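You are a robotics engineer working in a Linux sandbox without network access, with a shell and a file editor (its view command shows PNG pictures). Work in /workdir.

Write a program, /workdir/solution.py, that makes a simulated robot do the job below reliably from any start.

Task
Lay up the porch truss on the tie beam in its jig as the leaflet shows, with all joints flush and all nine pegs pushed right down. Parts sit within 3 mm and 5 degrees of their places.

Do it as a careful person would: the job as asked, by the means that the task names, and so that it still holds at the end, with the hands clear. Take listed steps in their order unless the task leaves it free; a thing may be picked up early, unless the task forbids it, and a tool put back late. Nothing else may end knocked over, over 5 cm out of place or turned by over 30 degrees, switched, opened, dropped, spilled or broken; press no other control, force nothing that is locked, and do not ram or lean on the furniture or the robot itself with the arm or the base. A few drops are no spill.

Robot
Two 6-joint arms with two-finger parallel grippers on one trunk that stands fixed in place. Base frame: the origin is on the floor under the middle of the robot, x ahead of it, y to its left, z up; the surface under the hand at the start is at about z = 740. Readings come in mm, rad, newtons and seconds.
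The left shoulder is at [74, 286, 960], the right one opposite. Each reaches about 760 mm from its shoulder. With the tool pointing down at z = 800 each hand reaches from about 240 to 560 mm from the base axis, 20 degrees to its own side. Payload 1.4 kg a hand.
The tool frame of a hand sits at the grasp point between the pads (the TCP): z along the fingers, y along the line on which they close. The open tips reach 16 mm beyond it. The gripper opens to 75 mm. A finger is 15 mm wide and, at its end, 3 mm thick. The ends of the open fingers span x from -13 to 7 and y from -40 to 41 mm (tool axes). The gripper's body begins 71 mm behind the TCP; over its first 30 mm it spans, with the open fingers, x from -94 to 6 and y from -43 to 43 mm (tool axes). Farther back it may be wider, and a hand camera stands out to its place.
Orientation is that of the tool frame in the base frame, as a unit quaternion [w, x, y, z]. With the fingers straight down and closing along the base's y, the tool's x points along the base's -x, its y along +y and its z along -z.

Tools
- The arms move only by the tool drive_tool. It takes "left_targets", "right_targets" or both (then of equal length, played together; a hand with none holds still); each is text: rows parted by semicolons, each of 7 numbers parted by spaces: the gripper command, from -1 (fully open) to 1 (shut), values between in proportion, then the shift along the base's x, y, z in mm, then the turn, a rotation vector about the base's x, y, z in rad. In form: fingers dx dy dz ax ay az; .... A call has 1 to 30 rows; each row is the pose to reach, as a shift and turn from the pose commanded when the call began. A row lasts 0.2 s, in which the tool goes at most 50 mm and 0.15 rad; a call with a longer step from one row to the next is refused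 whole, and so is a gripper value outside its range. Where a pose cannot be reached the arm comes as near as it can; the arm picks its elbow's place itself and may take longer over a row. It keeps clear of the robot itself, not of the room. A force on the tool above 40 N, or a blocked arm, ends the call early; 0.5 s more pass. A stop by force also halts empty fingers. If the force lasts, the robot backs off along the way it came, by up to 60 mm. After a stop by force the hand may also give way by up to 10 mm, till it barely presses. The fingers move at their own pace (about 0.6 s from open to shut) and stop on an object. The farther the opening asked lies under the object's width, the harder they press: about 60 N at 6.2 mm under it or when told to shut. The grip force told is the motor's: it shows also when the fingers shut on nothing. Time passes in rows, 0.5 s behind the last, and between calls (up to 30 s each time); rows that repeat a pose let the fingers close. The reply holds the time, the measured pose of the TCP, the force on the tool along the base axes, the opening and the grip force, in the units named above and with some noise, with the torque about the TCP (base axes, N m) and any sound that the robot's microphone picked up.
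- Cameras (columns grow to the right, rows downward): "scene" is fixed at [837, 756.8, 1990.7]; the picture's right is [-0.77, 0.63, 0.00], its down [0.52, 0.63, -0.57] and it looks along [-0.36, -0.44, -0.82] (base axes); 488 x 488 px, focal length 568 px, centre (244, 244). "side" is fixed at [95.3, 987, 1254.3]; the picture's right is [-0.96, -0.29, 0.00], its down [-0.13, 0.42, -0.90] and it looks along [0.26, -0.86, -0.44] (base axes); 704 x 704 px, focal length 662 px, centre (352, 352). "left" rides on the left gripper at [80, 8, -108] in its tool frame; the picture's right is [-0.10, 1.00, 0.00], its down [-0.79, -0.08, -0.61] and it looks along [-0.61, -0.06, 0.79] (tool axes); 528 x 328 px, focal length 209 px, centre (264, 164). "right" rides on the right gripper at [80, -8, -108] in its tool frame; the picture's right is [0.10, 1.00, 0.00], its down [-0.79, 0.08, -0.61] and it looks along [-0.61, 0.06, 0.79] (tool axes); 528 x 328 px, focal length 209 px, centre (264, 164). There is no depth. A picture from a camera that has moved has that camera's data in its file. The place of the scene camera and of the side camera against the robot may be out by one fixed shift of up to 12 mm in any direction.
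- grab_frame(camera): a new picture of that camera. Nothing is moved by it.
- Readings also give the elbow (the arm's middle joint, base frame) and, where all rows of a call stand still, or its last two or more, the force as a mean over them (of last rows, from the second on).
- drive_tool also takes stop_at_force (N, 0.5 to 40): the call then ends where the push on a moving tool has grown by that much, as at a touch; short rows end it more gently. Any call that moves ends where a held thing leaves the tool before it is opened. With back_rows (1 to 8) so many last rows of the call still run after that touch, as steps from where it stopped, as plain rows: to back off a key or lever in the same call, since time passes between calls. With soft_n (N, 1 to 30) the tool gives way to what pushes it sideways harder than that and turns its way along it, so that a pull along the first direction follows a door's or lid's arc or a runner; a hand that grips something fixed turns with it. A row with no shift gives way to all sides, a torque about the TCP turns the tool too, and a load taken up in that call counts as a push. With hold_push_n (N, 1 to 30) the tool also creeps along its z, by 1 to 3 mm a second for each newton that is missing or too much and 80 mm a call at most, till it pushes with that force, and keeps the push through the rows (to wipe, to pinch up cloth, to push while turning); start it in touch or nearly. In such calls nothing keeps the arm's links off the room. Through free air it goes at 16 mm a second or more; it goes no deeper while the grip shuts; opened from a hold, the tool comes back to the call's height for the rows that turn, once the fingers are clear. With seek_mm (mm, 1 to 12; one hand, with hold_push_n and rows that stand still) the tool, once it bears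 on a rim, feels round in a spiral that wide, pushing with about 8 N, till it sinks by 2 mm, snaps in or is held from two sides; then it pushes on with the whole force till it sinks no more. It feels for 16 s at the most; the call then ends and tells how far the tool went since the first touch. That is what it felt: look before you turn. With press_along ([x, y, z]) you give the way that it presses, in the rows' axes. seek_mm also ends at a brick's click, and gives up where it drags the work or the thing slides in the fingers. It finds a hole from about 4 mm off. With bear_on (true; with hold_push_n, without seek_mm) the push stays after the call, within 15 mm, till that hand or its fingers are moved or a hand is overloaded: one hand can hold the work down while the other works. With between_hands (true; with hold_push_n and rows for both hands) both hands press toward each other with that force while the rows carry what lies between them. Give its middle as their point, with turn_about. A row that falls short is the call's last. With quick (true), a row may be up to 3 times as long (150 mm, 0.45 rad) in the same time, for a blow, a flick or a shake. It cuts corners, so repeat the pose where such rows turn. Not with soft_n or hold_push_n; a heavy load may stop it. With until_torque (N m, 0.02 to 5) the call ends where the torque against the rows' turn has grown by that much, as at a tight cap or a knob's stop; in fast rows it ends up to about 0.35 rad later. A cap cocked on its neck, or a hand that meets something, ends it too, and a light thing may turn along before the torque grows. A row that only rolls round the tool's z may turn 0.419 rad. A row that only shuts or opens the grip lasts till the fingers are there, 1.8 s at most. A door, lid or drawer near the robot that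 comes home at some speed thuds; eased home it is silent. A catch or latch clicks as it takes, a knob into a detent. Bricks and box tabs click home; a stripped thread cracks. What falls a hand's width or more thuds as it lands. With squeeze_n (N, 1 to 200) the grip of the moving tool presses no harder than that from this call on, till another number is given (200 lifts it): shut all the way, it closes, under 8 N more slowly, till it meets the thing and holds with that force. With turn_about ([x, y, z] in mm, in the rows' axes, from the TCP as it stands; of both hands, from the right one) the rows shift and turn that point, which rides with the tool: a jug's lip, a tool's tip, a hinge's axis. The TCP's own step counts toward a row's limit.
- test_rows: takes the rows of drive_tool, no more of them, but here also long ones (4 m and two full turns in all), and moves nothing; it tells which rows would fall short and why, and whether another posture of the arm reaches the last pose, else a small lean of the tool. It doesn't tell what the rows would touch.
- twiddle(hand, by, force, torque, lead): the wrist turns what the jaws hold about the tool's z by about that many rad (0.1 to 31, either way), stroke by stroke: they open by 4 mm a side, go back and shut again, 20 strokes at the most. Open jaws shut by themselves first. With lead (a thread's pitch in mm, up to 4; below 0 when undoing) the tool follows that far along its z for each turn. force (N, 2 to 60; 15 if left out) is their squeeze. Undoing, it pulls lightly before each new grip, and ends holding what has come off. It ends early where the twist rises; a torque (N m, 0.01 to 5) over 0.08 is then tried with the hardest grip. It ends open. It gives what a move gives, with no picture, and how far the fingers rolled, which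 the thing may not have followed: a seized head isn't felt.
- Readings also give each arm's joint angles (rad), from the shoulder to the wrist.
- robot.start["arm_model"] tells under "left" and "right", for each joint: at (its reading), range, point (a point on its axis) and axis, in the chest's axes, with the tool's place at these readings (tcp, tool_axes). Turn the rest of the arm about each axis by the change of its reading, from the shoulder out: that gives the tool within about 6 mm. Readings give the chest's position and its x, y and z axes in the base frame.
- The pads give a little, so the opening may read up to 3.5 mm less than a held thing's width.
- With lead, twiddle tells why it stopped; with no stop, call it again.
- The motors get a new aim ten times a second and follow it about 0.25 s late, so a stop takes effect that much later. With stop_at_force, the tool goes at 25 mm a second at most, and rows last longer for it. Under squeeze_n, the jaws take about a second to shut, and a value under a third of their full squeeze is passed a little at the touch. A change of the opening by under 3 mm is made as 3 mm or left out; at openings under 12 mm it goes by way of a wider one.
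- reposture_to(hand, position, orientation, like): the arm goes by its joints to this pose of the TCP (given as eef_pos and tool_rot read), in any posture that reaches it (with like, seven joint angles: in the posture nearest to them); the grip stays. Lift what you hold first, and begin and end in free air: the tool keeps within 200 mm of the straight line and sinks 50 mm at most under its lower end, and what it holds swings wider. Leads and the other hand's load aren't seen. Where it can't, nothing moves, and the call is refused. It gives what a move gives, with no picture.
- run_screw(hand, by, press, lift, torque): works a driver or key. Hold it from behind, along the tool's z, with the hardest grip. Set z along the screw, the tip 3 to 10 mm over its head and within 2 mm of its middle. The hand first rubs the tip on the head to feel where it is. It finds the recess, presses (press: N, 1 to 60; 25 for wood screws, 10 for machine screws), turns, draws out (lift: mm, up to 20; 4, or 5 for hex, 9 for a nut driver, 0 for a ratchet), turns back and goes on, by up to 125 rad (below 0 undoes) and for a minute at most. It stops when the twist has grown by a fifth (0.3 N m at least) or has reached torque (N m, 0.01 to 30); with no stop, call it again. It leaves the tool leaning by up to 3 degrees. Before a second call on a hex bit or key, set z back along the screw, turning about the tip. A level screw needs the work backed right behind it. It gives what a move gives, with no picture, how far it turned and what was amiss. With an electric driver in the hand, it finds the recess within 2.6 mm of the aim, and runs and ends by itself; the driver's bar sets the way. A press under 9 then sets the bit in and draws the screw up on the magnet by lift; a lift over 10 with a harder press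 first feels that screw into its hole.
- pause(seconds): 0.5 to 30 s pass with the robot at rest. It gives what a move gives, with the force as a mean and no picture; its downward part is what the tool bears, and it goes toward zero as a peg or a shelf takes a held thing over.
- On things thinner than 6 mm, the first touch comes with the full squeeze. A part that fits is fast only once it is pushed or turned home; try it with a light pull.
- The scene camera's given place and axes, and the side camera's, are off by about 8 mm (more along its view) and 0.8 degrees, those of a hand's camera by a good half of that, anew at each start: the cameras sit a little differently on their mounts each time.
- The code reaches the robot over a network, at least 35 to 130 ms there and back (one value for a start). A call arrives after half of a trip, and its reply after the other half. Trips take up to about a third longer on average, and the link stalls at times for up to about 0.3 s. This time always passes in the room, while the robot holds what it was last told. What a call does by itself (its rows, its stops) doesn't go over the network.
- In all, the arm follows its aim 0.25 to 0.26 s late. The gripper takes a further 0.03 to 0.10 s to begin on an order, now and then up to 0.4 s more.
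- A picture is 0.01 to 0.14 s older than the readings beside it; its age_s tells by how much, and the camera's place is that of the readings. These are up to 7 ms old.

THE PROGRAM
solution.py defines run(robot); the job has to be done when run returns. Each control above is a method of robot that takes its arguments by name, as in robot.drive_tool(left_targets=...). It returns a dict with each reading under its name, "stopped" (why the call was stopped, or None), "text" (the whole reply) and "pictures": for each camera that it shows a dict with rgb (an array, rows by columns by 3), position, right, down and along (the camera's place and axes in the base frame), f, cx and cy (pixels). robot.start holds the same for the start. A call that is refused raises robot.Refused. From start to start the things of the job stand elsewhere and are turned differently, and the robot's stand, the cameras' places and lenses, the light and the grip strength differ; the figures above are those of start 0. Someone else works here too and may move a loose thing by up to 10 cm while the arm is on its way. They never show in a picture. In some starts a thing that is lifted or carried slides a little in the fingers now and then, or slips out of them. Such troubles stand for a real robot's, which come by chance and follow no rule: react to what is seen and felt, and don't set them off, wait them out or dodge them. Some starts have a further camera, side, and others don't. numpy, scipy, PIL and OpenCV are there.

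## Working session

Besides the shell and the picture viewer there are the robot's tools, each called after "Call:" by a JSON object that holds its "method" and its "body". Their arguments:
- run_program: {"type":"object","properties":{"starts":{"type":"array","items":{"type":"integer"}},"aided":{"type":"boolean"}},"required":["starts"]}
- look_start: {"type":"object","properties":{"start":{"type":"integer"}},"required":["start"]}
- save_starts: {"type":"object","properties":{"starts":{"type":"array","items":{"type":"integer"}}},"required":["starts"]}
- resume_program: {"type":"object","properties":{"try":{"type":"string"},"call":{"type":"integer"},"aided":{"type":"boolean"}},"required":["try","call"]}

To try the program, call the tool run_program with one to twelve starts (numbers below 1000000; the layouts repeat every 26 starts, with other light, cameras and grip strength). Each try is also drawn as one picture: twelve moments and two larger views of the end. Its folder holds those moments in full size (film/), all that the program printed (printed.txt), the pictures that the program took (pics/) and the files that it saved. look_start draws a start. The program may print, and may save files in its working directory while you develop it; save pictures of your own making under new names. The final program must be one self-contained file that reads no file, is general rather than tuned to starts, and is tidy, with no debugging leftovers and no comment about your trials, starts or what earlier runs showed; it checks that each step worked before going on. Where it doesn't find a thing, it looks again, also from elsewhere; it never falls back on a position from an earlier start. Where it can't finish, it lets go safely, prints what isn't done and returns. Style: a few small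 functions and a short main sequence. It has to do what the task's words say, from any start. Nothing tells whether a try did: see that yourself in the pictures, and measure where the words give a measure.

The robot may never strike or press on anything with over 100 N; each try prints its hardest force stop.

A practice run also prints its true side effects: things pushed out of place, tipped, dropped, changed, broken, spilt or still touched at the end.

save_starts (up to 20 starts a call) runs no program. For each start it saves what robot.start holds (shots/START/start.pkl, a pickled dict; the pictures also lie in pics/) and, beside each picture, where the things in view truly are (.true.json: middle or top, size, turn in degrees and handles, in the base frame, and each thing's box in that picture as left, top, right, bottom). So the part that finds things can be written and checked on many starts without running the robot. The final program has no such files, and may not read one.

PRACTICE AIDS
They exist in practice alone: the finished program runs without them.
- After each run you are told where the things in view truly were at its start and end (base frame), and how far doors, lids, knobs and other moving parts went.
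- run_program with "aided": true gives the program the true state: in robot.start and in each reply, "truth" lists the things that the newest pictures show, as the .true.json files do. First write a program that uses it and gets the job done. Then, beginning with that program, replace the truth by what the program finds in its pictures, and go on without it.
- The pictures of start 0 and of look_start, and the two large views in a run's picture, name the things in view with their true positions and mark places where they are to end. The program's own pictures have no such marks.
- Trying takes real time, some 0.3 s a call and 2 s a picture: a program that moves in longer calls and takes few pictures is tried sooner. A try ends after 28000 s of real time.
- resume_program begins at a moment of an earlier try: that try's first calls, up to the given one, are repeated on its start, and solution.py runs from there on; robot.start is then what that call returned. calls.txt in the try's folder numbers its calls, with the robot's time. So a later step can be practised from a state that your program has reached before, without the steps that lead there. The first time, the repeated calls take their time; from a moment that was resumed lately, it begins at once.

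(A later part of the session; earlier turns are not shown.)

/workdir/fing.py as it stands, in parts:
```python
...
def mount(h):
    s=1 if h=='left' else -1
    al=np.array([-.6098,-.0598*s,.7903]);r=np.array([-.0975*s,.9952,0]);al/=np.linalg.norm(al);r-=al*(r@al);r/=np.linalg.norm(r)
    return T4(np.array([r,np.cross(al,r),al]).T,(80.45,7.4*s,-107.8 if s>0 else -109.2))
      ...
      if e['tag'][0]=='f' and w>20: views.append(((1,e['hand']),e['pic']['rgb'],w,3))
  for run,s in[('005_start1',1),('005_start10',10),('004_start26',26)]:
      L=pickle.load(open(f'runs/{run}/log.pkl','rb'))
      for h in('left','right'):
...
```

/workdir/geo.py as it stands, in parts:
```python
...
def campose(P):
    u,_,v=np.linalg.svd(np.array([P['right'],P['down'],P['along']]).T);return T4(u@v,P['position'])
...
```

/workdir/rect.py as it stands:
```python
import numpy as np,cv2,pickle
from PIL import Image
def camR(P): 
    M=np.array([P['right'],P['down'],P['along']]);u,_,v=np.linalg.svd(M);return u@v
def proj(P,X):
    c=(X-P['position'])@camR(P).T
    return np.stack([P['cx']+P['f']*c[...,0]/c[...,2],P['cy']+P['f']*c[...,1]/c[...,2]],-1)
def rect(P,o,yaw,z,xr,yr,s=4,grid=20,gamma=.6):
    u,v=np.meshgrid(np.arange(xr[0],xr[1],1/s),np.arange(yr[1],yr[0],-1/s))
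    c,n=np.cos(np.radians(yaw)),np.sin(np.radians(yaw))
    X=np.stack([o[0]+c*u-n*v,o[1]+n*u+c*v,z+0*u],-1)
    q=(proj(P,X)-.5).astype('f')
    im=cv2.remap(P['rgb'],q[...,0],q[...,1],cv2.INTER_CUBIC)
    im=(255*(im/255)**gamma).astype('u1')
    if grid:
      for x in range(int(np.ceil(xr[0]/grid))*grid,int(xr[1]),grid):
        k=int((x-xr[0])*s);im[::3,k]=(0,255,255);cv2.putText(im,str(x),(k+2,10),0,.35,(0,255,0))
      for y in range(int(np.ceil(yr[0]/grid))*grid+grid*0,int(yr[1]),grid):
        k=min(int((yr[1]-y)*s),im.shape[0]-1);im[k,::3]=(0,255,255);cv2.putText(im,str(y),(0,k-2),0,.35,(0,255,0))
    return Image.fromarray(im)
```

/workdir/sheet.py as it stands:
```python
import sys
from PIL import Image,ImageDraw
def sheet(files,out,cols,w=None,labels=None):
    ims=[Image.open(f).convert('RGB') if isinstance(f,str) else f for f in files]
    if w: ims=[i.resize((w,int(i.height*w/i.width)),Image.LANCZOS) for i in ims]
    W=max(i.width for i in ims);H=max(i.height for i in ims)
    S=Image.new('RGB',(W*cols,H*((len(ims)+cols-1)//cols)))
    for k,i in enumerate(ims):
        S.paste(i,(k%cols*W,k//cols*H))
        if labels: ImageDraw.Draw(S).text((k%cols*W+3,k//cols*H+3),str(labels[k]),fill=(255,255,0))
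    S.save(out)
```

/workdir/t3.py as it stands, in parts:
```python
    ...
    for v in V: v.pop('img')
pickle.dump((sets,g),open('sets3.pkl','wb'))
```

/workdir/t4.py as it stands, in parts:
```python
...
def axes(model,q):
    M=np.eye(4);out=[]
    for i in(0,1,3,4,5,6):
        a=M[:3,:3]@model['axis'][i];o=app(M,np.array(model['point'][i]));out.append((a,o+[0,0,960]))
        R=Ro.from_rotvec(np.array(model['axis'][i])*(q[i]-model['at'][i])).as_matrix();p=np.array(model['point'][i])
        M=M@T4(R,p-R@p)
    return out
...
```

View /workdir/v/a.png

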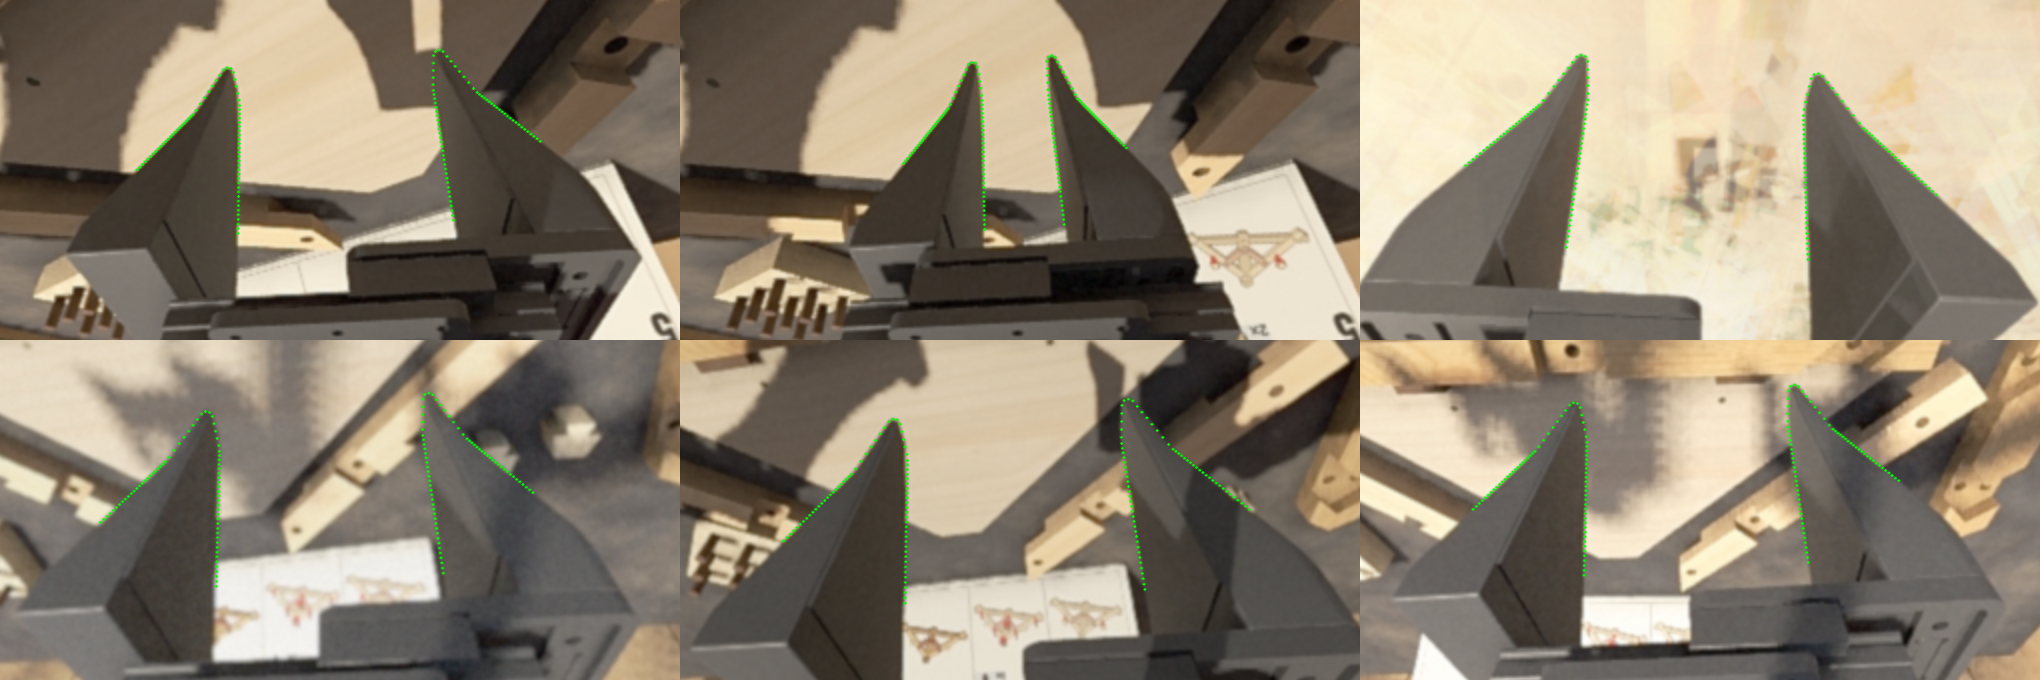

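```bash
cd /workdir
cat > t5.py <<'E'
from ba import *
from rect import rect
import json
def ray(P,u,v):
    C=campose(P);return C[:3,3],C[:3,:3]@[(u-P['cx'])/P['f'],(v-P['cy'])/P['f'],1]
def tri(*rs):
    A=sum(np.eye(3)-np.outer(d,d)/(d@d) for o,d in rs);b=sum((np.eye(3)-np.outer(d,d)/(d@d))@o for o,d in rs);return np.linalg.solve(A,b)
S=pickle.load(open('shots/0/start.pkl','rb'))['pictures']
print('platform',tri(ray(S['side'],448,467),ray(S['scene'],383,289)),tri(ray(S['side'],702,508),ray(S['scene'],453,236)))
print('leaflet',[tri(ray(S['side'],*a),ray(S['scene'],*b)) for a,b in[((163,417),(193,362)),((43,230),(115,354)),((198,177),(17,209))]])
ims=[]
for s in range(26):
    P=pickle.load(open(f'shots/{s}/start.pkl','rb'))['pictures']
    k='scene' if P['scene']['position'][0]<550 else 'side'
    ims.append(rect(P[k],(0,0),-90,740,(-750,850),(150,950),s=.25,grid=100,gamma=.8))
sheet(ims,'v/a.png',5,labels=range(26))
E
python3 t5.py
```

```text
platform [163.81 443.82 860.19] [-64.17 456.78 875.9 ]
leaflet [array([594.05, 273.97, 748.32]), array([ 746.02,  269.56, 1010.94]), array([ 736.13, -153.75, 1007.33])]
```

View /workdir/v/a.png

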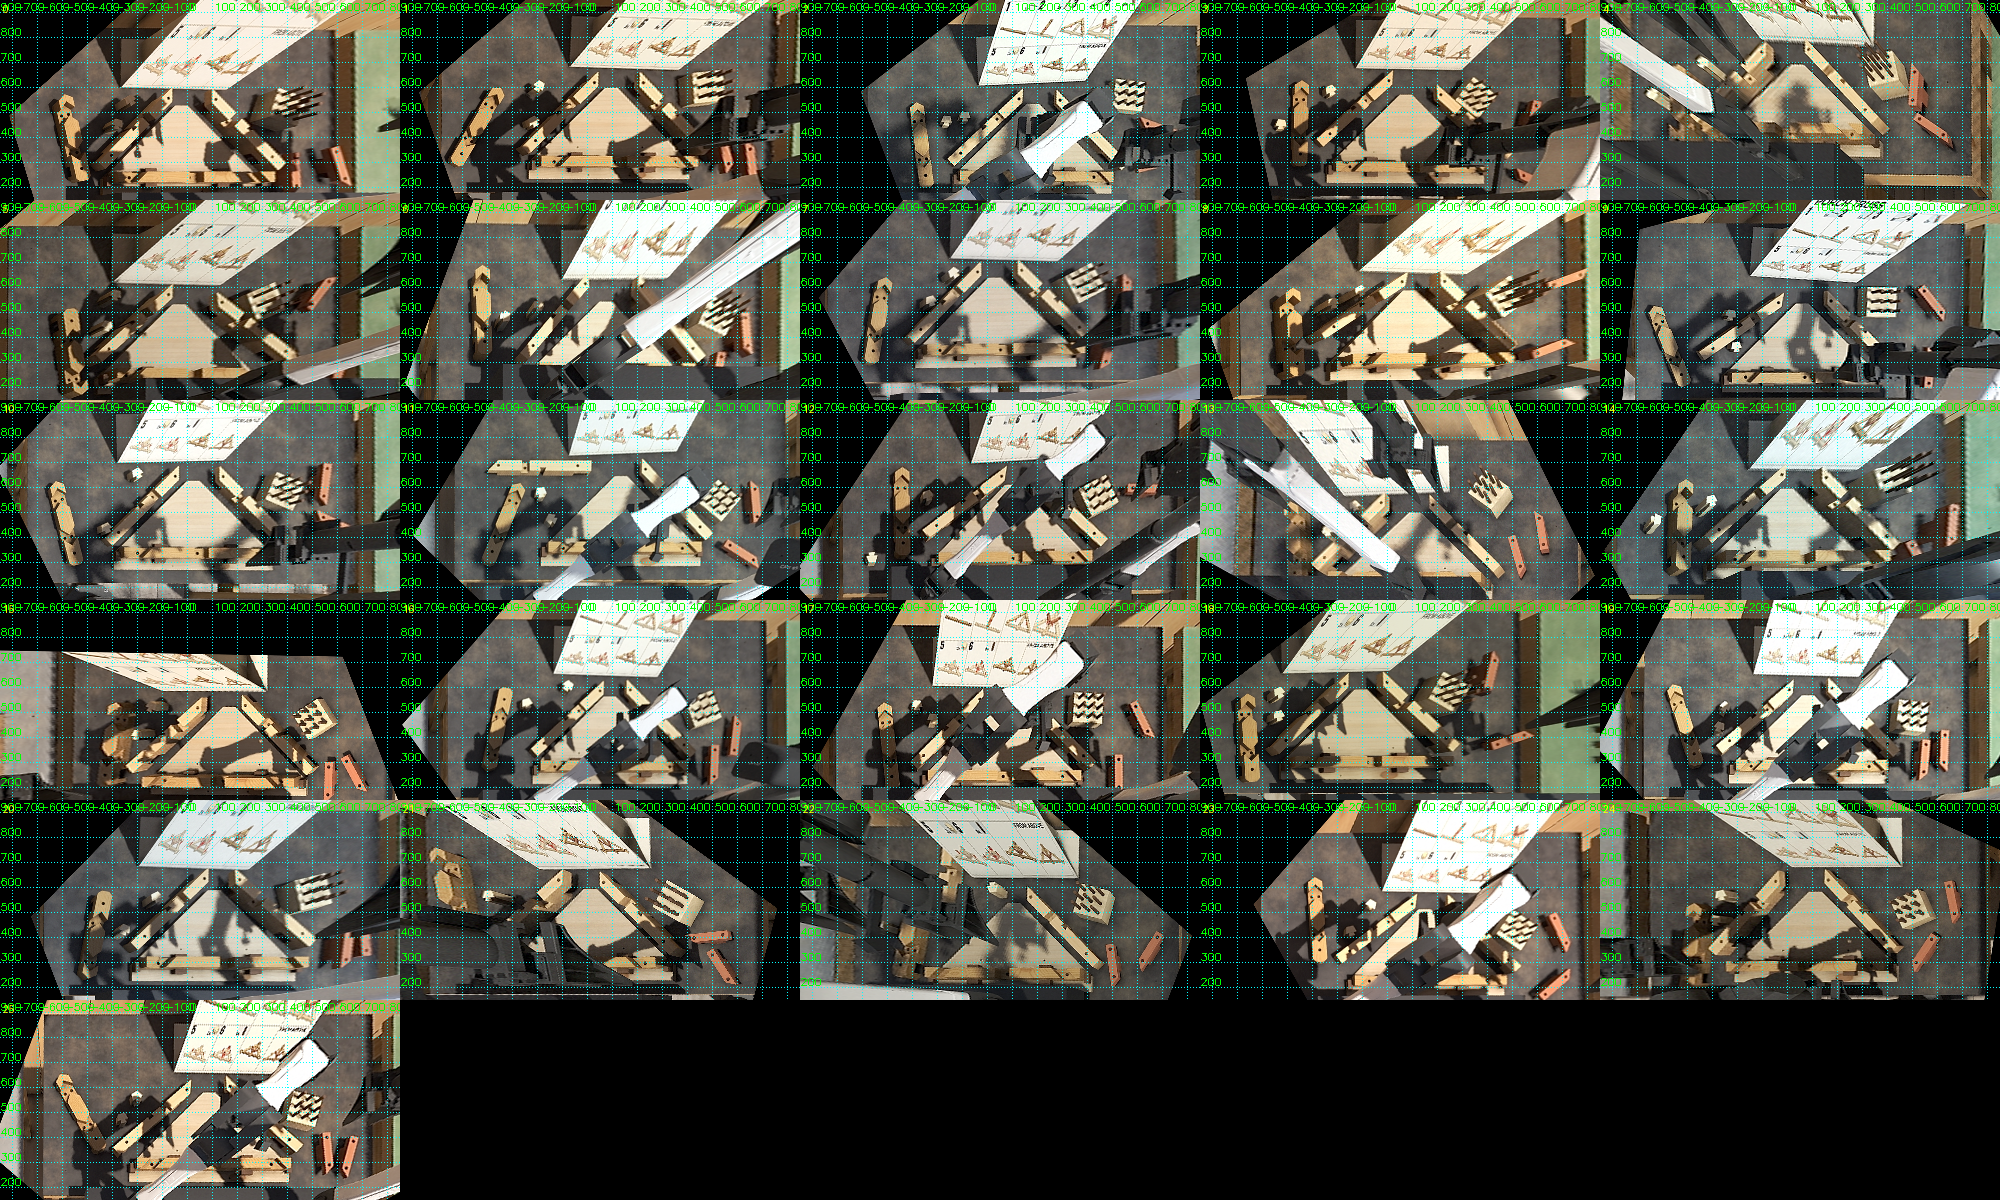

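```bash
cd /workdir
mkdir -p src; cat > src/a_shapes.py <<'E'
"""Lay up the porch truss in its jig: king post, rafters, struts, cleats, then nine pegs.

Lengths are in mm and angles in rad; a pose is a 4 x 4 matrix. The timbers are drawn in the truss's own
axes (origin under the tie beam's middle hole, x to the apex, y to the left), so that a timber is in
its place when its pose equals the jig's.
"""
from itertools import product

import cv2
import numpy as np
from numpy.linalg import inv, norm, solve
from scipy.spatial.transform import Rotation

R2 = np.sqrt(2)
UP = np.array([0, 0, 1.])
TABLE, BOARD, THICK = 740., 9., 30.


# ---------------------------------------------------------------- poses

def pose(at=(0, 0, 0), turn=(0, 0, 0)):
    m = np.eye(4)
    m[:3, :3], m[:3, 3] = Rotation.from_rotvec(turn).as_matrix(), at
    return m


def apply(m, points):
    return np.asarray(points, float) @ m[:3, :3].T + m[:3, 3]


def nudged(m, step, pivot=None):
    """The pose shifted by step[:3] and turned by step[3:] about the pivot."""
    pivot = m[:3, 3] if pivot is None else pivot
    return pose(pivot + step[:3], step[3:]) @ pose(-pivot) @ m


def step_to(m, goal, pivot=None):
    """The step that nudges a pose onto the goal."""
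    pivot = m[:3, 3] if pivot is None else pivot
    change = goal @ inv(m)
    return np.r_[apply(change, pivot) - pivot, Rotation.from_matrix(change[:3, :3]).as_rotvec()]


def raised(m, height):
    return pose(UP * height) @ m


def hand_pose(at, facing, lean=0.):
    """Fingers down, the camera behind them as seen along `facing`, the fingertips swung ahead by `lean`."""
    return pose(at, UP * facing) @ pose(turn=(0, np.pi - lean, 0))


def heading(m):
    return np.arctan2(m[1, 0], m[0, 0])


# ---------------------------------------------------------------- shapes

def circle(x, y, radius, count=16):
    return [(x + radius * np.cos(a), y + radius * np.sin(a)) for a in np.arange(count) * 2 * np.pi / count]


class Shape:
    """A solid made of upright prisms (outline, bottom, top), with points along its edges and hole rims."""
    CELL = .4

    def __init__(self, prisms, holes=(), radius=0):
        self.prisms, self.holes, self.radius = prisms, holes, radius
        corners = np.array([(*p, z) for outline, *ends in prisms for p in outline for z in ends], float)
        self.low, self.high = corners.min(0), corners.max(0)
        self.middle = (self.low + self.high) / 2
        self.levels = np.unique(corners[:, 2])
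        columns, rows = ((self.high - self.low)[:2] / self.CELL).astype(int) + 10
        self.filled = np.zeros((len(self.levels) + 1, rows, columns), np.uint8)
        for outline, bottom, top in prisms:
            cells = np.round(((outline - self.low[:2]) / self.CELL + 4.5) * 16).astype(np.int32)
            for k in np.flatnonzero((self.levels > bottom) & (self.levels <= top)):
                cv2.fillPoly(self.filled[k], [cells], 1, shift=4)
        self.points, self.tangents = self.trace()

    def inside(self, points):
        cell = ((points[..., :2] - self.low[:2]) / self.CELL + 5).astype(int)
        cell = np.clip(cell, 0, np.array(self.filled.shape[:0:-1]) - 1)
        return self.filled[np.searchsorted(self.levels, points[..., 2]), cell[..., 1], cell[..., 0]] > 0

    def trace(self):
        def sample(lines):
            rows = [(*(a + (b - a) * t), *((b - a) / norm(b - a))) for a, b in np.array(lines, float)
                    for n in [max(1, int(norm(b - a) / 2.5))] for t in (np.arange(n) + .5) / n]
            return np.hsplit(np.reshape(rows, (-1, 6)), 2)

        def ring(outline, z):
            return [((*a, z), (*b, z)) for a, b in zip(outline, outline[1:] + outline[:1])]

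        flat, along = sample([line for outline, *ends in self.prisms for z in ends for line in ring(outline, z)])
        across = np.cross(along, UP)
        edge = sum(self.inside(flat + .8 * (i * across + j * UP)) for i, j in product((1, -1), repeat=2)) % 2 == 1
        upright, up = sample([((*p, bottom), (*p, top)) for outline, bottom, top in self.prisms for p in outline])
        around = sum(self.inside(upright + (*p, 0)) for p in circle(0, 0, 2, 24))
        corner = (abs(around - 12) > 1) & (around < 22) & (self.radius == 0)
        rims, round_ = sample([line for x, y, z in self.holes for line in ring(circle(x, y, 6.5, 24), z)])
        return np.r_[flat[edge], upright[corner], rims], np.r_[along[edge], up[corner], round_]

    def edges(self, eye):
        """Edge points and their directions; for a round shape also its outline as seen from the eye."""
        if not self.radius:
            return self.points, self.tangents
        side = np.cross(eye, UP) / norm(eye[:2]) * self.radius
        lines = np.array([s * side + z * UP for s in (1, -1) for z in np.arange(PEG_TIP, PEG_LENGTH, 1.5)])
        return np.r_[self.points, lines], np.r_[self.tangents, np.tile(UP, (len(lines), 1))]

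    def hides(self, points, eye):
        ray = (eye - points) / norm(eye - points, axis=1, keepdims=True)
        ray /= np.maximum(abs(ray[:, 2:]), .35)
        reach = np.array([1.2, 2.5, 4.5, 7, 10, 14, 18, 23, 28, 34, 42, 52])[:, None]
        return self.inside(points[:, None] + ray[:, None] * reach).any(1)

    def mirrored(self):
        return Shape(mirror(self.prisms), [(x, -y, z) for x, y, z in self.holes])


def mirror(prisms):
    return [([(x, -y) for x, y in outline], bottom, top) for outline, bottom, top in prisms]


def both_sides(half):
    return half + [(x, -y) for x, y in half[::-1] if y]


def box(x0, x1, y0, y1):
    return [(x0, y0), (x1, y0), (x1, y1), (x0, y1)]


def on_rafter(along, out):
    """A point given along the left rafter from its foot hole, and outward from its middle line."""
    return (along + out) / R2, 230 + (out - along) / R2


PEG_LENGTH, PEG_TIP = 55., 6.
LOWER, UPPER = (0, 15), (15, THICK)
TIE_HALF = [([(-19, 27.5), (19, 27.5), (19, 183.4), (-19, 221.4)], *UPPER),
            ([(-19, 276.6), (19, 238.6), (19, 292), (-19, 292)], *UPPER),
            (box(19.5, 37.4, 118.2, 161.8), 0, 12), (box(-37.4, -19.5, 118.2, 161.8), 0, 12)]
JIG = Shape(TIE_HALF + mirror(TIE_HALF) + [(box(-19, 19, -292, 292), *LOWER),
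                                           (both_sides([(-62, 312), (0, 312), (288, 24)]), -BOARD, 0)],
            [(0, 0, 15), (0, 230, 15), (0, -230, 15)])
POST_FOOT, POST_HEAD = [(-46, 14.6), (-33.6, 27)], [(266, 27), (284, 0)]
POST = Shape([(both_sides(POST_FOOT + [(57.3, 27), (30.3, 0)]), *UPPER),
              (both_sides([(73.7, 0), (100.7, 27), (175.5, 27), (202.5, 0)]), *UPPER),
              (both_sides([(257.5, 0), (230.5, 27)] + POST_HEAD), *UPPER),
              (both_sides(POST_FOOT + [(-19.5, 27)]), *LOWER), (both_sides([(19.5, 27)] + POST_HEAD), *LOWER)],
             [(0, 0, THICK), (66, 14, 15), (66, -14, 15), (216, 14, 15), (216, -14, 15)])
SOCKET = [on_rafter(133.4 + s, out) for s, out in ((8.5, 19), (12.5, 6.5), (-12.5, 6.5), (-8.5, 19))]
TAIL = [on_rafter(-52, 19), on_rafter(-52, -19)]
RAFTER = Shape([(TAIL + [on_rafter(183.9, -19), on_rafter(183.9, 19)] + SOCKET, *UPPER),
                ([on_rafter(214.9, 19), on_rafter(214.9, -19), (202.8, .35), (256.5, .35)], *UPPER),
                (TAIL + [(-19.5, 222.6), (-19.5, 276.4)], *LOWER),
                ([(19.5, 237.4), (19.5, 183.6), (175.7, 27.4), (229.5, 27.4)] + SOCKET, *LOWER)],
               [(0, 230, THICK), (216, 14, THICK), (141, 89, 15)])
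STRUT = Shape([([(31.3, .4), (73.5, .4), on_rafter(214.3, 18.9), on_rafter(184.5, 18.9)], *UPPER),
               ([(58.4, 27.5), (100.6, 27.5), on_rafter(214.3, -19.5), on_rafter(184.5, -19.5)], *LOWER)],
              [(66, 14, THICK), (141, 89, THICK)])
CLEAT = Shape([(both_sides([(-12.4, 11.8), (0, 7.7), (0, 20.9), (24.4, 13)]), 0, THICK)])
RACK = Shape([(box(-56, 56, -56, 56), 0, 32)])
PEG = Shape([(circle(0, 0, 6.1), PEG_TIP, PEG_LENGTH)], radius=6)
E
cat > src/b_sight.py <<'E'


# ---------------------------------------------------------------- sight

# A finger's outline as its own camera sees it: tool x, distance out from the pad, tool z.
FINGER = np.array([(-40.3, 1.4, -26), (-8.1, -.2, 11.5), (5.3, 0, 15.6), (6.4, 2.6, 15.2), (6.8, 7.4, -12.5),
                   (6.9, 17.5, -37)])
STAND_FRONT, STAND_SIDE, STAND_TOP = 170., 455., 872.


class Thing:
    """A part with its pose: in the base frame, or in the tool frame of the arm that holds it."""

    def __init__(self, name, shape):
        self.name, self.shape, self.pose, self.holder = name, shape, None, None

    def place(self):
        return self.holder.tool() @ self.pose if self.holder else self.pose

    def middle(self):
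        return apply(self.place(), self.shape.middle)


class View:
    """One picture from a hand's camera."""

    def __init__(self, picture, opening):
        self.image = cv2.GaussianBlur(picture['rgb'].astype(np.float32), (0, 0), .6)
        self.focal, self.centre = picture['f'], np.array([picture['cx'], picture['cy']])
        self.camera, self.opening = pose(picture['position']), opening
        self.camera[:3, :3] = Rotation.from_matrix(
            np.transpose([picture[axis] for axis in ('right', 'down', 'along')])).as_matrix()

    def project(self, points):
        """Pixels of points that are given in the camera's axes."""
        return points[..., :2] / np.maximum(points[..., 2:], 1) * self.focal + self.centre

    def at(self, pixels, image=None):
        pixels = (pixels - .5).astype(np.float32)
        return cv2.remap(self.image if image is None else image, pixels[..., 0], pixels[..., 1], cv2.INTER_LINEAR)

    def mask_gripper(self, mount):
        self.free = np.zeros(self.image.shape[:2], np.uint8)
        self.free[3:-3, 3:-3] = 1
        finger = np.r_[FINGER, [(7, 29, -50), (7, 29, -62), (-80, 1, -62)]] + (0, self.opening / 2, 0)
        body = [(8, y * (self.opening / 2 + 29), z) for y in (1, -1) for z in (-58, -70)]
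        for part in (finger, finger * (1, -1, 1), body + [(8, y, -100) for y in (50, -50)]):
            outline = cv2.convexHull(self.project(apply(inv(mount), part)).astype(np.int32))
            cv2.fillPoly(self.free, [outline], 0)
            cv2.polylines(self.free, [outline], True, 0, 6)

    def shows(self, points):
        return (self.at(self.project(points)[None], self.free)[0] > 0) & (points[:, 2] > 30)

    def match(self, points, tangents, reach):
        """Look across each edge point for an edge in the picture.

        Gives its offset in pixels, its weight, and the pixels it moves for a mm that the point moves."""
        pixels = self.project(points)
        along = self.project(points + tangents) - pixels
        length = norm(along, axis=1, keepdims=True)
        along, across = along / length, along[:, ::-1] * (1, -1) / length
        offsets = np.arange(-np.ceil(reach) - 1.5, np.ceil(reach) + 1.6, .5)
        line = pixels[:, None] + offsets[:, None] * across[:, None]
        profile = sum(self.at(line + k * along[:, None]) for k in (-1, 0, 1)) / 3
        slope = norm(profile[:, 2:] - profile[:, :-2], axis=2)
        before, peak, after = slope[:, :-2], slope[:, 1:-1], slope[:, 2:]
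        contrast = peak / (norm(profile[:, 2:-2], axis=2) + 25)
        where = offsets[2:-2] + .25 * (before - after) / np.minimum(before - 2 * peak + after, -1e-6)
        weight = np.where((peak >= before) & (peak > after) & (contrast > .04), contrast / (contrast + .12), 0)
        best = np.arange(len(points)), np.argmax(weight * np.exp(-1.4 * (where / reach) ** 2), 1)
        gain = np.c_[across, -(across * points[:, :2]).sum(1) / points[:, 2]] * self.focal / points[:, 2:]
        return where[best], weight[best] * np.minimum(1, length[:, 0]), gain


def robust_step(slopes, offsets, weights, reach, prior, pull):
    """Least squares with a prior, in which matches that disagree with the rest lose their say."""
    step = np.zeros(slopes.shape[1])
    for share in (1.3, 1, .7, .5, .5):
        say = weights * np.maximum(0, 1 - ((offsets - slopes @ step) / max(1.2, reach * share)) ** 2) ** 2
        say = say * min(1, (2.5 / reach) ** 2)
        known = slopes.T @ (slopes * say[:, None])
        step = solve(known + prior, slopes.T @ (say * offsets) + pull)
    return step, known


def visible_edges(view, camera, things, places):
    """For each thing, those of its edge points that nothing hides from the camera."""
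    eye, found = camera[:3, 3], {}
    for thing in things:
        points, tangents = thing.shape.edges(apply(inv(places[thing]), eye))
        there = apply(places[thing], points)
        under_stand = (there[:, 0] + (eye[0] - there[:, 0]) * (STAND_TOP - there[:, 2]) / (eye[2] - there[:, 2])
                       < STAND_FRONT + 8) & (abs(there[:, 1]) < STAND_SIDE + 100) & (eye[2] > STAND_TOP)
        keep = view.shows(apply(inv(camera), there)) & (norm(there - eye, axis=1) < 520) & ~under_stand
        for other, place in places.items():
            local = apply(inv(place), there)
            near = keep & (norm(local - np.clip(local, other.shape.low, other.shape.high), axis=1) < 110)
            keep[near] = ~other.shape.hides(local[near], apply(inv(place), eye))
        if keep.sum() >= 12:
            found[thing] = points[keep], tangents[keep]
    return found


class Fit:
    """The camera's pose and those of some things, fitted to the edges in one picture.

    `change` holds a step for the tool and one for each thing; `spread` is its covariance beforehand."""

    def __init__(self, view, arm, things, others, spread, change, reaches):
        self.things, self.change, prior = things, change.copy(), inv(spread)
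        self.known, self.support, self.count = prior * 0, {}, {}
        for k, reach in enumerate(reaches):
            tool = nudged(arm.tool(settled=False), self.change[:6])
            camera, places = tool @ arm.mount, {other: other.place() for other in others}
            for thing, step in zip(things, self.change[6:].reshape(-1, 6)):
                own = nudged(thing.pose, step, apply(thing.pose, thing.shape.middle))
                places[thing] = tool @ own if thing.holder else own
            if k in (0, len(reaches) - 3):
                self.edges = visible_edges(view, camera, things, places)
            if not self.edges:
                break
            rows = [self.rows(view, tool, camera, thing, places[thing], reach) for thing in self.edges]
            step, self.known = robust_step(*map(np.concatenate, zip(*rows)), reach, prior, -prior @ self.change)
            self.change += step
            for thing, (slopes, offsets, weights) in zip(self.edges, rows):
                agrees = np.exp(-(offsets - slopes @ step) ** 2)
                self.support[thing], self.count[thing] = np.mean(agrees * (weights > 0)), len(offsets)
        self.camera, self.places = camera, places
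        self.score = (sum(self.count[t] * (self.support[t] - .4) for t in self.edges)
                      - self.change @ prior @ self.change / 2)

    def rows(self, view, tool, camera, thing, place, reach):
        points, tangents = self.edges[thing]
        seen = inv(camera) @ place
        offsets, weights, gain = view.match(apply(seen, points), tangents @ seen[:3, :3].T, reach)
        slopes, column = np.zeros((len(points), len(self.change))), 6 + 6 * self.things.index(thing)
        gain, there = gain @ camera[:3, :3].T, apply(place, points)
        turning = np.cross(there - apply(place, thing.shape.middle), gain)
        if thing.holder:
            slopes[:, column:column + 6] = np.c_[gain @ tool[:3, :3], turning @ tool[:3, :3]]
        else:
            slopes[:, column:column + 6] = np.c_[gain, turning]
            slopes[:, :6] = -np.c_[gain, np.cross(there - tool[:3, 3], gain)]
        return slopes, offsets, weights


def find_mount(views, mount):
    """Where the camera truly sits on the hand, from the outline of the open fingers."""
    view = views[0]
    view_image, view.image = view.image, np.percentile([v.image for v in views], 85, axis=0).astype(np.float32)
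    lines = [(a, b, side) for side in (1, -1) for f in [(FINGER + (0, view.opening / 2, 0)) * (1, side, 1)]
             for a, b in zip(f, f[1:])]
    points, tangents = np.hsplit(np.array([(*(a + (b - a) * t), *((b - a) / norm(b - a) * side))
                                           for a, b, side in lines for n in [int(norm(b - a) / 1.5) + 1]
                                           for t in (np.arange(n) + .5) / n]), 2)
    seen = apply(inv(mount), points)
    along = view.project(seen + tangents @ mount[:3, :3]) - view.project(seen)
    across = 2 * along[:, ::-1] * (1, -1) / norm(along, axis=1, keepdims=True)
    shifts = np.mgrid[-18:19:1.3, -12:13:1., -20:21:1.3].reshape(3, -1).T
    pixels = view.project(seen - (shifts @ mount[:3, :3])[:, None])
    light = np.log(cv2.GaussianBlur(view.image.mean(2), (0, 0), 1) + 15)
    contrast = np.clip(view.at(pixels + across, light) - view.at(pixels - across, light), -.4, .4).mean(1)
    nominal, mount = mount, pose(shifts[np.argmax(abs(contrast))]) @ mount
    prior = np.diag(np.repeat([8, .004], 3) ** -2.)
    for reach in (3, 2, 2):
        offsets, weights, gain = view.match(apply(inv(mount), points), tangents @ mount[:3, :3], reach)
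        gain = gain @ mount[:3, :3].T
        slopes = -np.c_[gain, np.cross(points - mount[:3, 3], gain)]
        mount = nudged(mount, robust_step(slopes, offsets, 4 * weights, reach, prior, prior @ step_to(mount, nominal))[0])
    view.image = view_image
    return mount
E
cat > src/c_arm.py <<'E'


# ---------------------------------------------------------------- arms

AXES = np.array([(0, 0, 1), (0, 1, 0), (0, 1, 0), (0, 1, 0), (1, 0, 0), (0, 0, 1.)])
LINKS = np.array([(20, 0, 0), (0, 0, 264), (0, 0, 252.2), (0, 0, 73.8), (0, 0, 166.7), (43.2, 0, 0)])
LIMITS = np.array([(-2.5, 2.5), (-1.53, 2.05), (0, 2.81), (-1.29, 1.776), (-1.53, 1.53), (-2.059, 2.059)])
FULL_OPENING = 75.


class Trouble(Exception):
    """A step did not work."""


class Arm:
    """An arm, with what is known of how its true pose departs from its readings."""

    def __init__(self, robot, name):
        self.robot, self.name, self.side = robot, name, 1 if name == 'left' else -1
        self.base = np.array([60, 300 * self.side, 960.])
        self.note(robot.start)
        self.nominal_mount = self.mount = inv(self.read) @ View(robot.start['pictures'][name], 0).camera
        self.faults, self.play, self.grip, self.load = np.zeros(12), np.zeros(6), FULL_OPENING, None

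    def note(self, reply):
        self.read = pose(reply[self.name + '_eef_pos'],
                         Rotation.from_quat(np.roll(reply[self.name + '_tool_rot'], -1)).as_rotvec())
        self.opening, self.force = reply[self.name + '_width'], np.array(reply[self.name + '_ft_force'])

    def chain(self, joints):
        frames = [pose(self.base)]
        for axis, angle, link in zip(AXES, joints, LINKS):
            frames.append(frames[-1] @ pose(turn=axis * angle) @ pose(link))
        return frames

    def joints(self, tool):
        """Joint angles for a tool pose; beyond the reach, the elbow's is the shortfall, below zero."""
        wrist = apply(tool, -LINKS[4] - LINKS[5]) - self.base
        swing = np.arctan2(wrist[1], wrist[0])
        out = np.array([np.cos(swing), np.sin(swing), 0])
        pitch = np.arctan2(tool[:3, 2] @ out, tool[2, 2]) % (2 * np.pi)
        far, high = wrist @ out - 20 - 73.8 * np.sin(pitch), wrist[2] - 73.8 * np.cos(pitch)
        bend = (far ** 2 + high ** 2 - 264 ** 2 - 252.2 ** 2) / (2 * 264 * 252.2)
        elbow = np.arccos(max(bend, -1)) if bend < 1 else 1 - bend
        shoulder = np.arctan2(far, high) - np.arctan2(252.2 * np.sin(elbow), 264 + 252.2 * np.cos(elbow))
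        x, y, _ = (out * np.cos(pitch) - UP * np.sin(pitch)) @ tool[:3, :3]
        return np.array([swing, shoulder, elbow, pitch - shoulder - elbow,
                         np.arcsin(tool[:3, 2] @ np.cross(out, UP)), np.arctan2(-y, x)])

    def leverage(self, read):
        """How six joint errors and six errors of the hand itself move the tool."""
        columns = [np.r_[np.cross(axis, read[:3, 3] - frame[:3, 3]), axis]
                   for frame, own in zip(self.chain(self.joints(read)), AXES) for axis in [frame[:3, :3] @ own]]
        return np.c_[np.transpose(columns), np.kron(np.eye(2), read[:3, :3])]

    def tool(self, settled=True):
        """The tool's true pose; when settled, with the play that the last picture showed."""
        if getattr(self, 'cached', None) is not self.read:
            self.cached, self.lever = self.read, self.leverage(self.read)
        return nudged(self.read, self.lever @ self.faults + settled * self.play)

    def reading_for(self, tool):
        return nudged(tool, -self.leverage(tool) @ self.faults - self.play)

    def slack(self, tool):
        """How far the nearest joint is from its end at this true pose."""
        joints = self.joints(self.reading_for(tool))
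        return min(*(joints - LIMITS[:, 0] - (0, 0, .2, 0, 0, 0)), *(LIMITS[:, 1] - joints))

    def drive(self, readings, **how):
        """Go through poses that are given as readings; tells why the robot stopped early, if it did."""
        stopped = None
        while readings and not stopped:
            rows = [np.r_[1 - 2 * self.grip / FULL_OPENING, step_to(self.read, r)] for r in readings[:20]]
            reply = self.robot.drive_tool(
                **{self.name + '_targets': ';'.join(' '.join(f'{v:.4f}' for v in row) for row in rows)}, **how)
            self.note(reply)
            stopped, readings = reply['stopped'], readings[20:]
        return stopped

    def picture(self):
        view = View(self.robot.grab_frame(camera=self.name)['pictures'][self.name], self.opening)
        view.read = view.camera @ inv(self.nominal_mount)
        return view
E
cat > src/d_scene.py <<'E'


# ---------------------------------------------------------------- what is where

FAULT_DOUBT = np.array([.012, .02, .02, .03, .025, .05, 1.5, 1.5, 1.5, .004, .004, .004])
PLAY_DOUBT = np.array([.003, .004, .004, .006, .008, .004, .5, .5, .5, .001, .001, .001])
FINE, WIDE = (6, 4, 3, 2, 2), (20, 14, 10, 7, 5, 3, 2, 2)


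def lying(shift, turn):
    """Doubt about a thing that lies flat."""
    return [shift, shift, .1, .001, .001, turn]


class Scene:
    """A Kalman filter over the arms' faults and the poses of all things."""

    def __init__(self, arms, things):
        self.things = things
        sizes = [12] * len(arms) + [6] * len(things)
        self.slot = dict(zip(arms + things, np.split(np.arange(sum(sizes)), np.cumsum(sizes))))
        self.spread = np.diag(np.r_[np.tile(FAULT_DOUBT, len(arms)), np.ones(6 * len(things))] ** 2)

    def put(self, thing, place, doubt, holder=None):
        """Start afresh on a thing, from this pose in the base frame."""
        thing.holder, thing.pose = holder, inv(holder.tool()) @ place if holder else place
        slot = self.slot[thing]
        self.spread[slot], self.spread[:, slot] = 0, 0
        self.loosen(thing, doubt)

    def loosen(self, thing, doubt):
        slot = self.slot[thing]
        self.spread[slot, slot] += np.square(doubt)

    def known(self):
        return [thing for thing in self.things if thing.pose is not None]

    def fit(self, arm, view, things, reaches=FINE, tries=1):
        """The best fit of a picture from several starts. Nothing is taken over yet."""
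        arm.read = view.read
        arm.tool()
        view.mask_gripper(arm.mount)
        link = np.zeros((6 + 6 * len(things), len(self.spread)))
        link[:6, self.slot[arm]] = arm.lever
        for k, thing in enumerate(things):
            link[6 + 6 * k + np.arange(6), self.slot[thing]] = 1
        spread = link @ self.spread @ link.T
        spread[:6, :6] += arm.lever * PLAY_DOUBT ** 2 @ arm.lever.T
        others = [thing for thing in self.known() if thing not in things]
        starts = np.random.default_rng(0).normal(size=(tries, len(spread))) @ np.linalg.cholesky(spread).T
        starts[0] = np.r_[arm.play, np.zeros(6 * len(things))]
        best = max((Fit(view, arm, things, others, spread, start, reaches) for start in starts),
                   key=lambda fit: fit.score)
        best.link, best.spread = link, spread
        return best

    def accept(self, arm, fit):
        prior = inv(fit.spread)
        gain = self.spread @ fit.link.T @ prior
        self.spread = self.spread - gain @ (fit.spread - inv(prior + fit.known)) @ gain.T
        self.spread = (self.spread + self.spread.T) / 2
        change = gain @ fit.change
        for owner, slot in self.slot.items():
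            if isinstance(owner, Arm):
                owner.faults = owner.faults + change[slot]
            elif owner.pose is not None:
                owner.pose = nudged(owner.pose, change[slot], apply(owner.pose, owner.shape.middle))
        arm.play = fit.change[:6] - arm.lever @ change[self.slot[arm]]
E
cat > t6.py <<'E'
import pickle,json,time,numpy as np
exec(''.join(open(f'src/{n}.py').read() for n in('a_shapes','b_sight','c_arm','d_scene')))
np.set_printoptions(precision=2,suppress=True,linewidth=200)
class Rb: pass
sets,g=pickle.load(open('sets3.pkl','rb'))
for (V,W),run,s in zip(sets,['005_start1','005_start10'],(1,10)):
    rb=Rb();rb.start=pickle.load(open(f'shots/{s}/start.pkl','rb'))
    arms=[Arm(rb,'left'),Arm(rb,'right')];A={a.name:a for a in arms}
    print(abs(arms[0].chain(arms[0].joints(arms[0].read))[-1]-arms[0].read).max())
    sh=dict(jig=JIG,post=POST,rafterL=RAFTER,rafterR=RAFTER.mirrored(),strutL=STRUT,strutR=STRUT.mirrored(),cleat=CLEAT,block=RACK)
    things=[Thing(n,sh[k]) for n,(k,M) in W.items()];sc=Scene(arms,things);rng=np.random.default_rng(1);true={}
    for t,(k,M) in zip(things,W.values()):
        if k=='cleat': M=M@pose(turn=UP*np.pi/2)
        true[t]=M
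        sc.put(t,nudged(M,rng.normal(size=6)*[3,3,0,0,0,.02],apply(M,t.shape.middle)),lying(4,.03))
    L=[e for e in pickle.load(open(f'runs/{run}/log.pkl','rb')) if e['tag']!='leaf']
    for a in arms:
        vs=[View(e['pic'],75) for e in L if e['hand']==a.name and e['tag']=='tie'];t0=time.time()
        a.mount=find_mount(vs,a.mount);print(a.name,step_to(a.nominal_mount,a.mount)*[1,1,1,57,57,57],time.time()-t0)
    n={'left':0,'right':0}
    for e in L:
        a=A[e['hand']];v=View(e['pic'],75);v.read=v.camera@inv(a.nominal_mount);t0=time.time();n[a.name]+=1
        a.play=a.play*0
        f=sc.fit(a,v,things,*((WIDE,5) if n[a.name]<4 else (FINE,1)));sc.accept(a,f)
        if s==1 and (n[a.name]<6 or n[a.name]%4==0): print(e['tag'],a.play*[1,1,1,57,57,57],' '.join(f'{t.name}:{f.support[t]:.2f}/{f.count[t]}' for t in f.edges),'%.2fs'%(time.time()-t0))
    for t in things: print(t.name,step_to(true[t],t.pose,t.middle())*[1,1,1,57,57,57])
    for a in arms: print(a.faults*([57]*6+[1]*3+[57]*3))
E
python3 t6.py
```

```text
1.1368683772161603e-13
left [  5.66  -0.85 -10.11   0.01   0.02  -0.1 ] 0.38160085678100586
right [-1.86 -4.59  6.94 -0.32 -0.04  0.1 ] 0.2508530616760254
tie [ 0.23  0.11 -0.11  0.17 -0.08 -0.07] jig:0.87/525 post:0.20/299 rafterL:0.96/253 rafterR:0.24/231 0.57s
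tie [ 0.01  0.31 -0.35  0.13 -0.05  0.03] jig:0.89/853 rafterL:0.95/194 cleat0:0.85/115 cleat1:0.88/152 0.52s
tie [-0.12  0.93 -0.64  0.12  0.05  0.1 ] jig:0.88/510 rafterL:0.96/364 rafterR:0.35/135 0.43s
tie [-0.52 -0.15 -0.34  0.27 -0.14 -0.28] jig:0.87/646 post:0.18/67 rafterL:0.95/224 rafterR:0.20/236 cleat0:0.86/97 block:0.52/33 0.06s
tie [ 0.26  0.41 -1.05  0.3  -0.22 -0.15] jig:0.86/612 rafterL:0.90/167 rafterR:0.26/179 cleat1:0.84/152 block:0.32/210 0.06s
rl [ 0.26 -0.74 -0.11 -0.25  0.19  0.14] jig:0.89/933 post:0.08/37 rafterL:0.92/207 cleat0:0.94/115 cleat1:0.87/28 0.07s
rl [-0.77  1.5  -0.61  0.28  0.18  0.08] jig:0.89/297 rafterL:0.95/323 rafterR:0.29/84 cleat1:0.87/143 0.05s
cleat [-0.66  0.21  0.44 -0.03  0.03  0.12] jig:0.90/569 rafterL:0.91/397 cleat0:0.88/106 cleat1:0.89/122 0.06s
post [-0.14 -1.42 -0.06 -0.47 -0.07  0.32] jig:0.78/69 post:0.21/299 rafterL:0.83/85 cleat0:0.88/105 cleat1:0.49/18 0.04s
post [-0.62  0.41 -0.05 -0.1  -0.02  0.35] post:0.17/523 0.04s
strut [ 0.03 -0.17 -0.04 -0.02  0.03 -0.01] jig:0.36/360 rafterR:0.19/551 strutL:0.97/129 strutR:0.94/135 block:0.41/22 0.51s
strut [ 1.15 -0.25  0.42  0.11 -0.23  0.03] rafterR:0.11/21 strutL:0.94/189 strutR:0.91/230 block:0.26/76 0.30s
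strut [-1.29  0.7  -1.38  0.75 -0.08 -0.04] rafterR:0.34/21 strutL:0.92/275 strutR:0.88/251 block:0.31/85 0.33s
strut [ 0.07 -0.37 -0.08 -0.07  0.11  0.06] jig:0.33/673 rafterR:0.28/495 strutL:0.66/184 strutR:0.51/15 block:0.31/119 0.07s
strut [ 2.47 -0.47  0.97  0.1  -0.58  0.25] jig:0.30/154 rafterR:0.26/455 strutL:0.92/226 strutR:0.96/121 0.05s
strut [-1.44 -1.07 -0.21  0.18  0.06 -0.11] jig:0.57/223 rafterR:0.34/364 strutL:0.87/288 strutR:0.94/178 block:0.41/114 0.06s
rr [ 1.04  1.36 -1.93  0.2   0.01 -0.17] rafterR:0.23/380 strutL:0.59/234 strutR:0.67/177 block:0.30/238 0.05s
rr [ 0.47  1.01  0.3   0.16 -0.02  0.07] rafterR:0.21/551 strutL:0.51/138 strutR:0.50/22 block:0.36/207 0.05s
tie [ 0.43 -0.14 -3.01 -0.08 -0.   -0.02] jig:0.24/689 rafterR:0.19/185 block:0.38/175 0.05s
tie [-0.19 -0.11 -3.46  0.1   0.55 -1.95] jig:0.43/480 rafterR:0.30/174 0.04s
jig [-2.68 -2.13  0.19 -0.02  0.05 -0.47]
post [-7.43 13.2  -0.03  0.01 -0.    3.94]
rafterL [-0.84 -2.67  0.04  0.06  0.02 -0.49]
rafterR [-0.24 14.99  0.02  0.   -0.    5.83]
strutL [-1.4  -6.67 -0.11 -0.   -0.04  1.79]
strutR [ 1.9  -8.03  0.05 -0.06  0.02  1.83]
cleat0 [-0.   -2.45 -0.06  0.   -0.02 -0.51]
cleat1 [-0.16 -3.52 -0.06  0.   -0.01 -0.56]
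block [-2.89  7.21 -0.03  0.01 -0.   -4.67]
[-0.73 -0.1   0.18 -0.37 -1.74 -3.08 -0.32 -0.17  0.05 -0.1  -0.1  -0.02]
[-0.46  1.29 -2.22  1.78 -0.66  0.93 -1.36  1.07  2.47  0.02  0.13 -0.01]
1.3855583347321954e-13
left [ 1.63 -1.76 -1.76 -0.12  0.06  0.01] 0.3724203109741211
right [-0.25 -1.35 -3.9  -0.09  0.08 -0.09] 0.23396086692810059
jig [ 4.02 -3.46  0.11 -0.    0.07 -0.49]
post [ 3.04 16.93  0.04  0.   -0.02  4.9 ]
rafterL [ 5.88 -3.98  0.06  0.07  0.01 -0.51]
rafterR [ 2.21 -4.11 -0.06 -0.14 -0.05 -0.47]
strutL [-0.26 -3.68 -0.   -0.01 -0.01 -0.41]
strutR [ 0.24 -4.76 -0.05 -0.    0.01 -0.45]
cleat0 [ 7.09 -3.29 -0.03 -0.   -0.02 -0.51]
cleat1 [ 5.83 -5.13 -0.1  -0.01 -0.02 -0.52]
block [ 1.09 -4.38  0.05 -0.04 -0.03 -0.47]
[-0.58 -0.69  0.71 -2.15 -1.01 -3.62 -0.67 -0.08  0.16  0.15 -0.01 -0.02]
[-0.67  0.59 -0.74  0.06 -0.26 -0.58 -0.3   0.07 -0.47  0.2   0.03 -0.  ]
```

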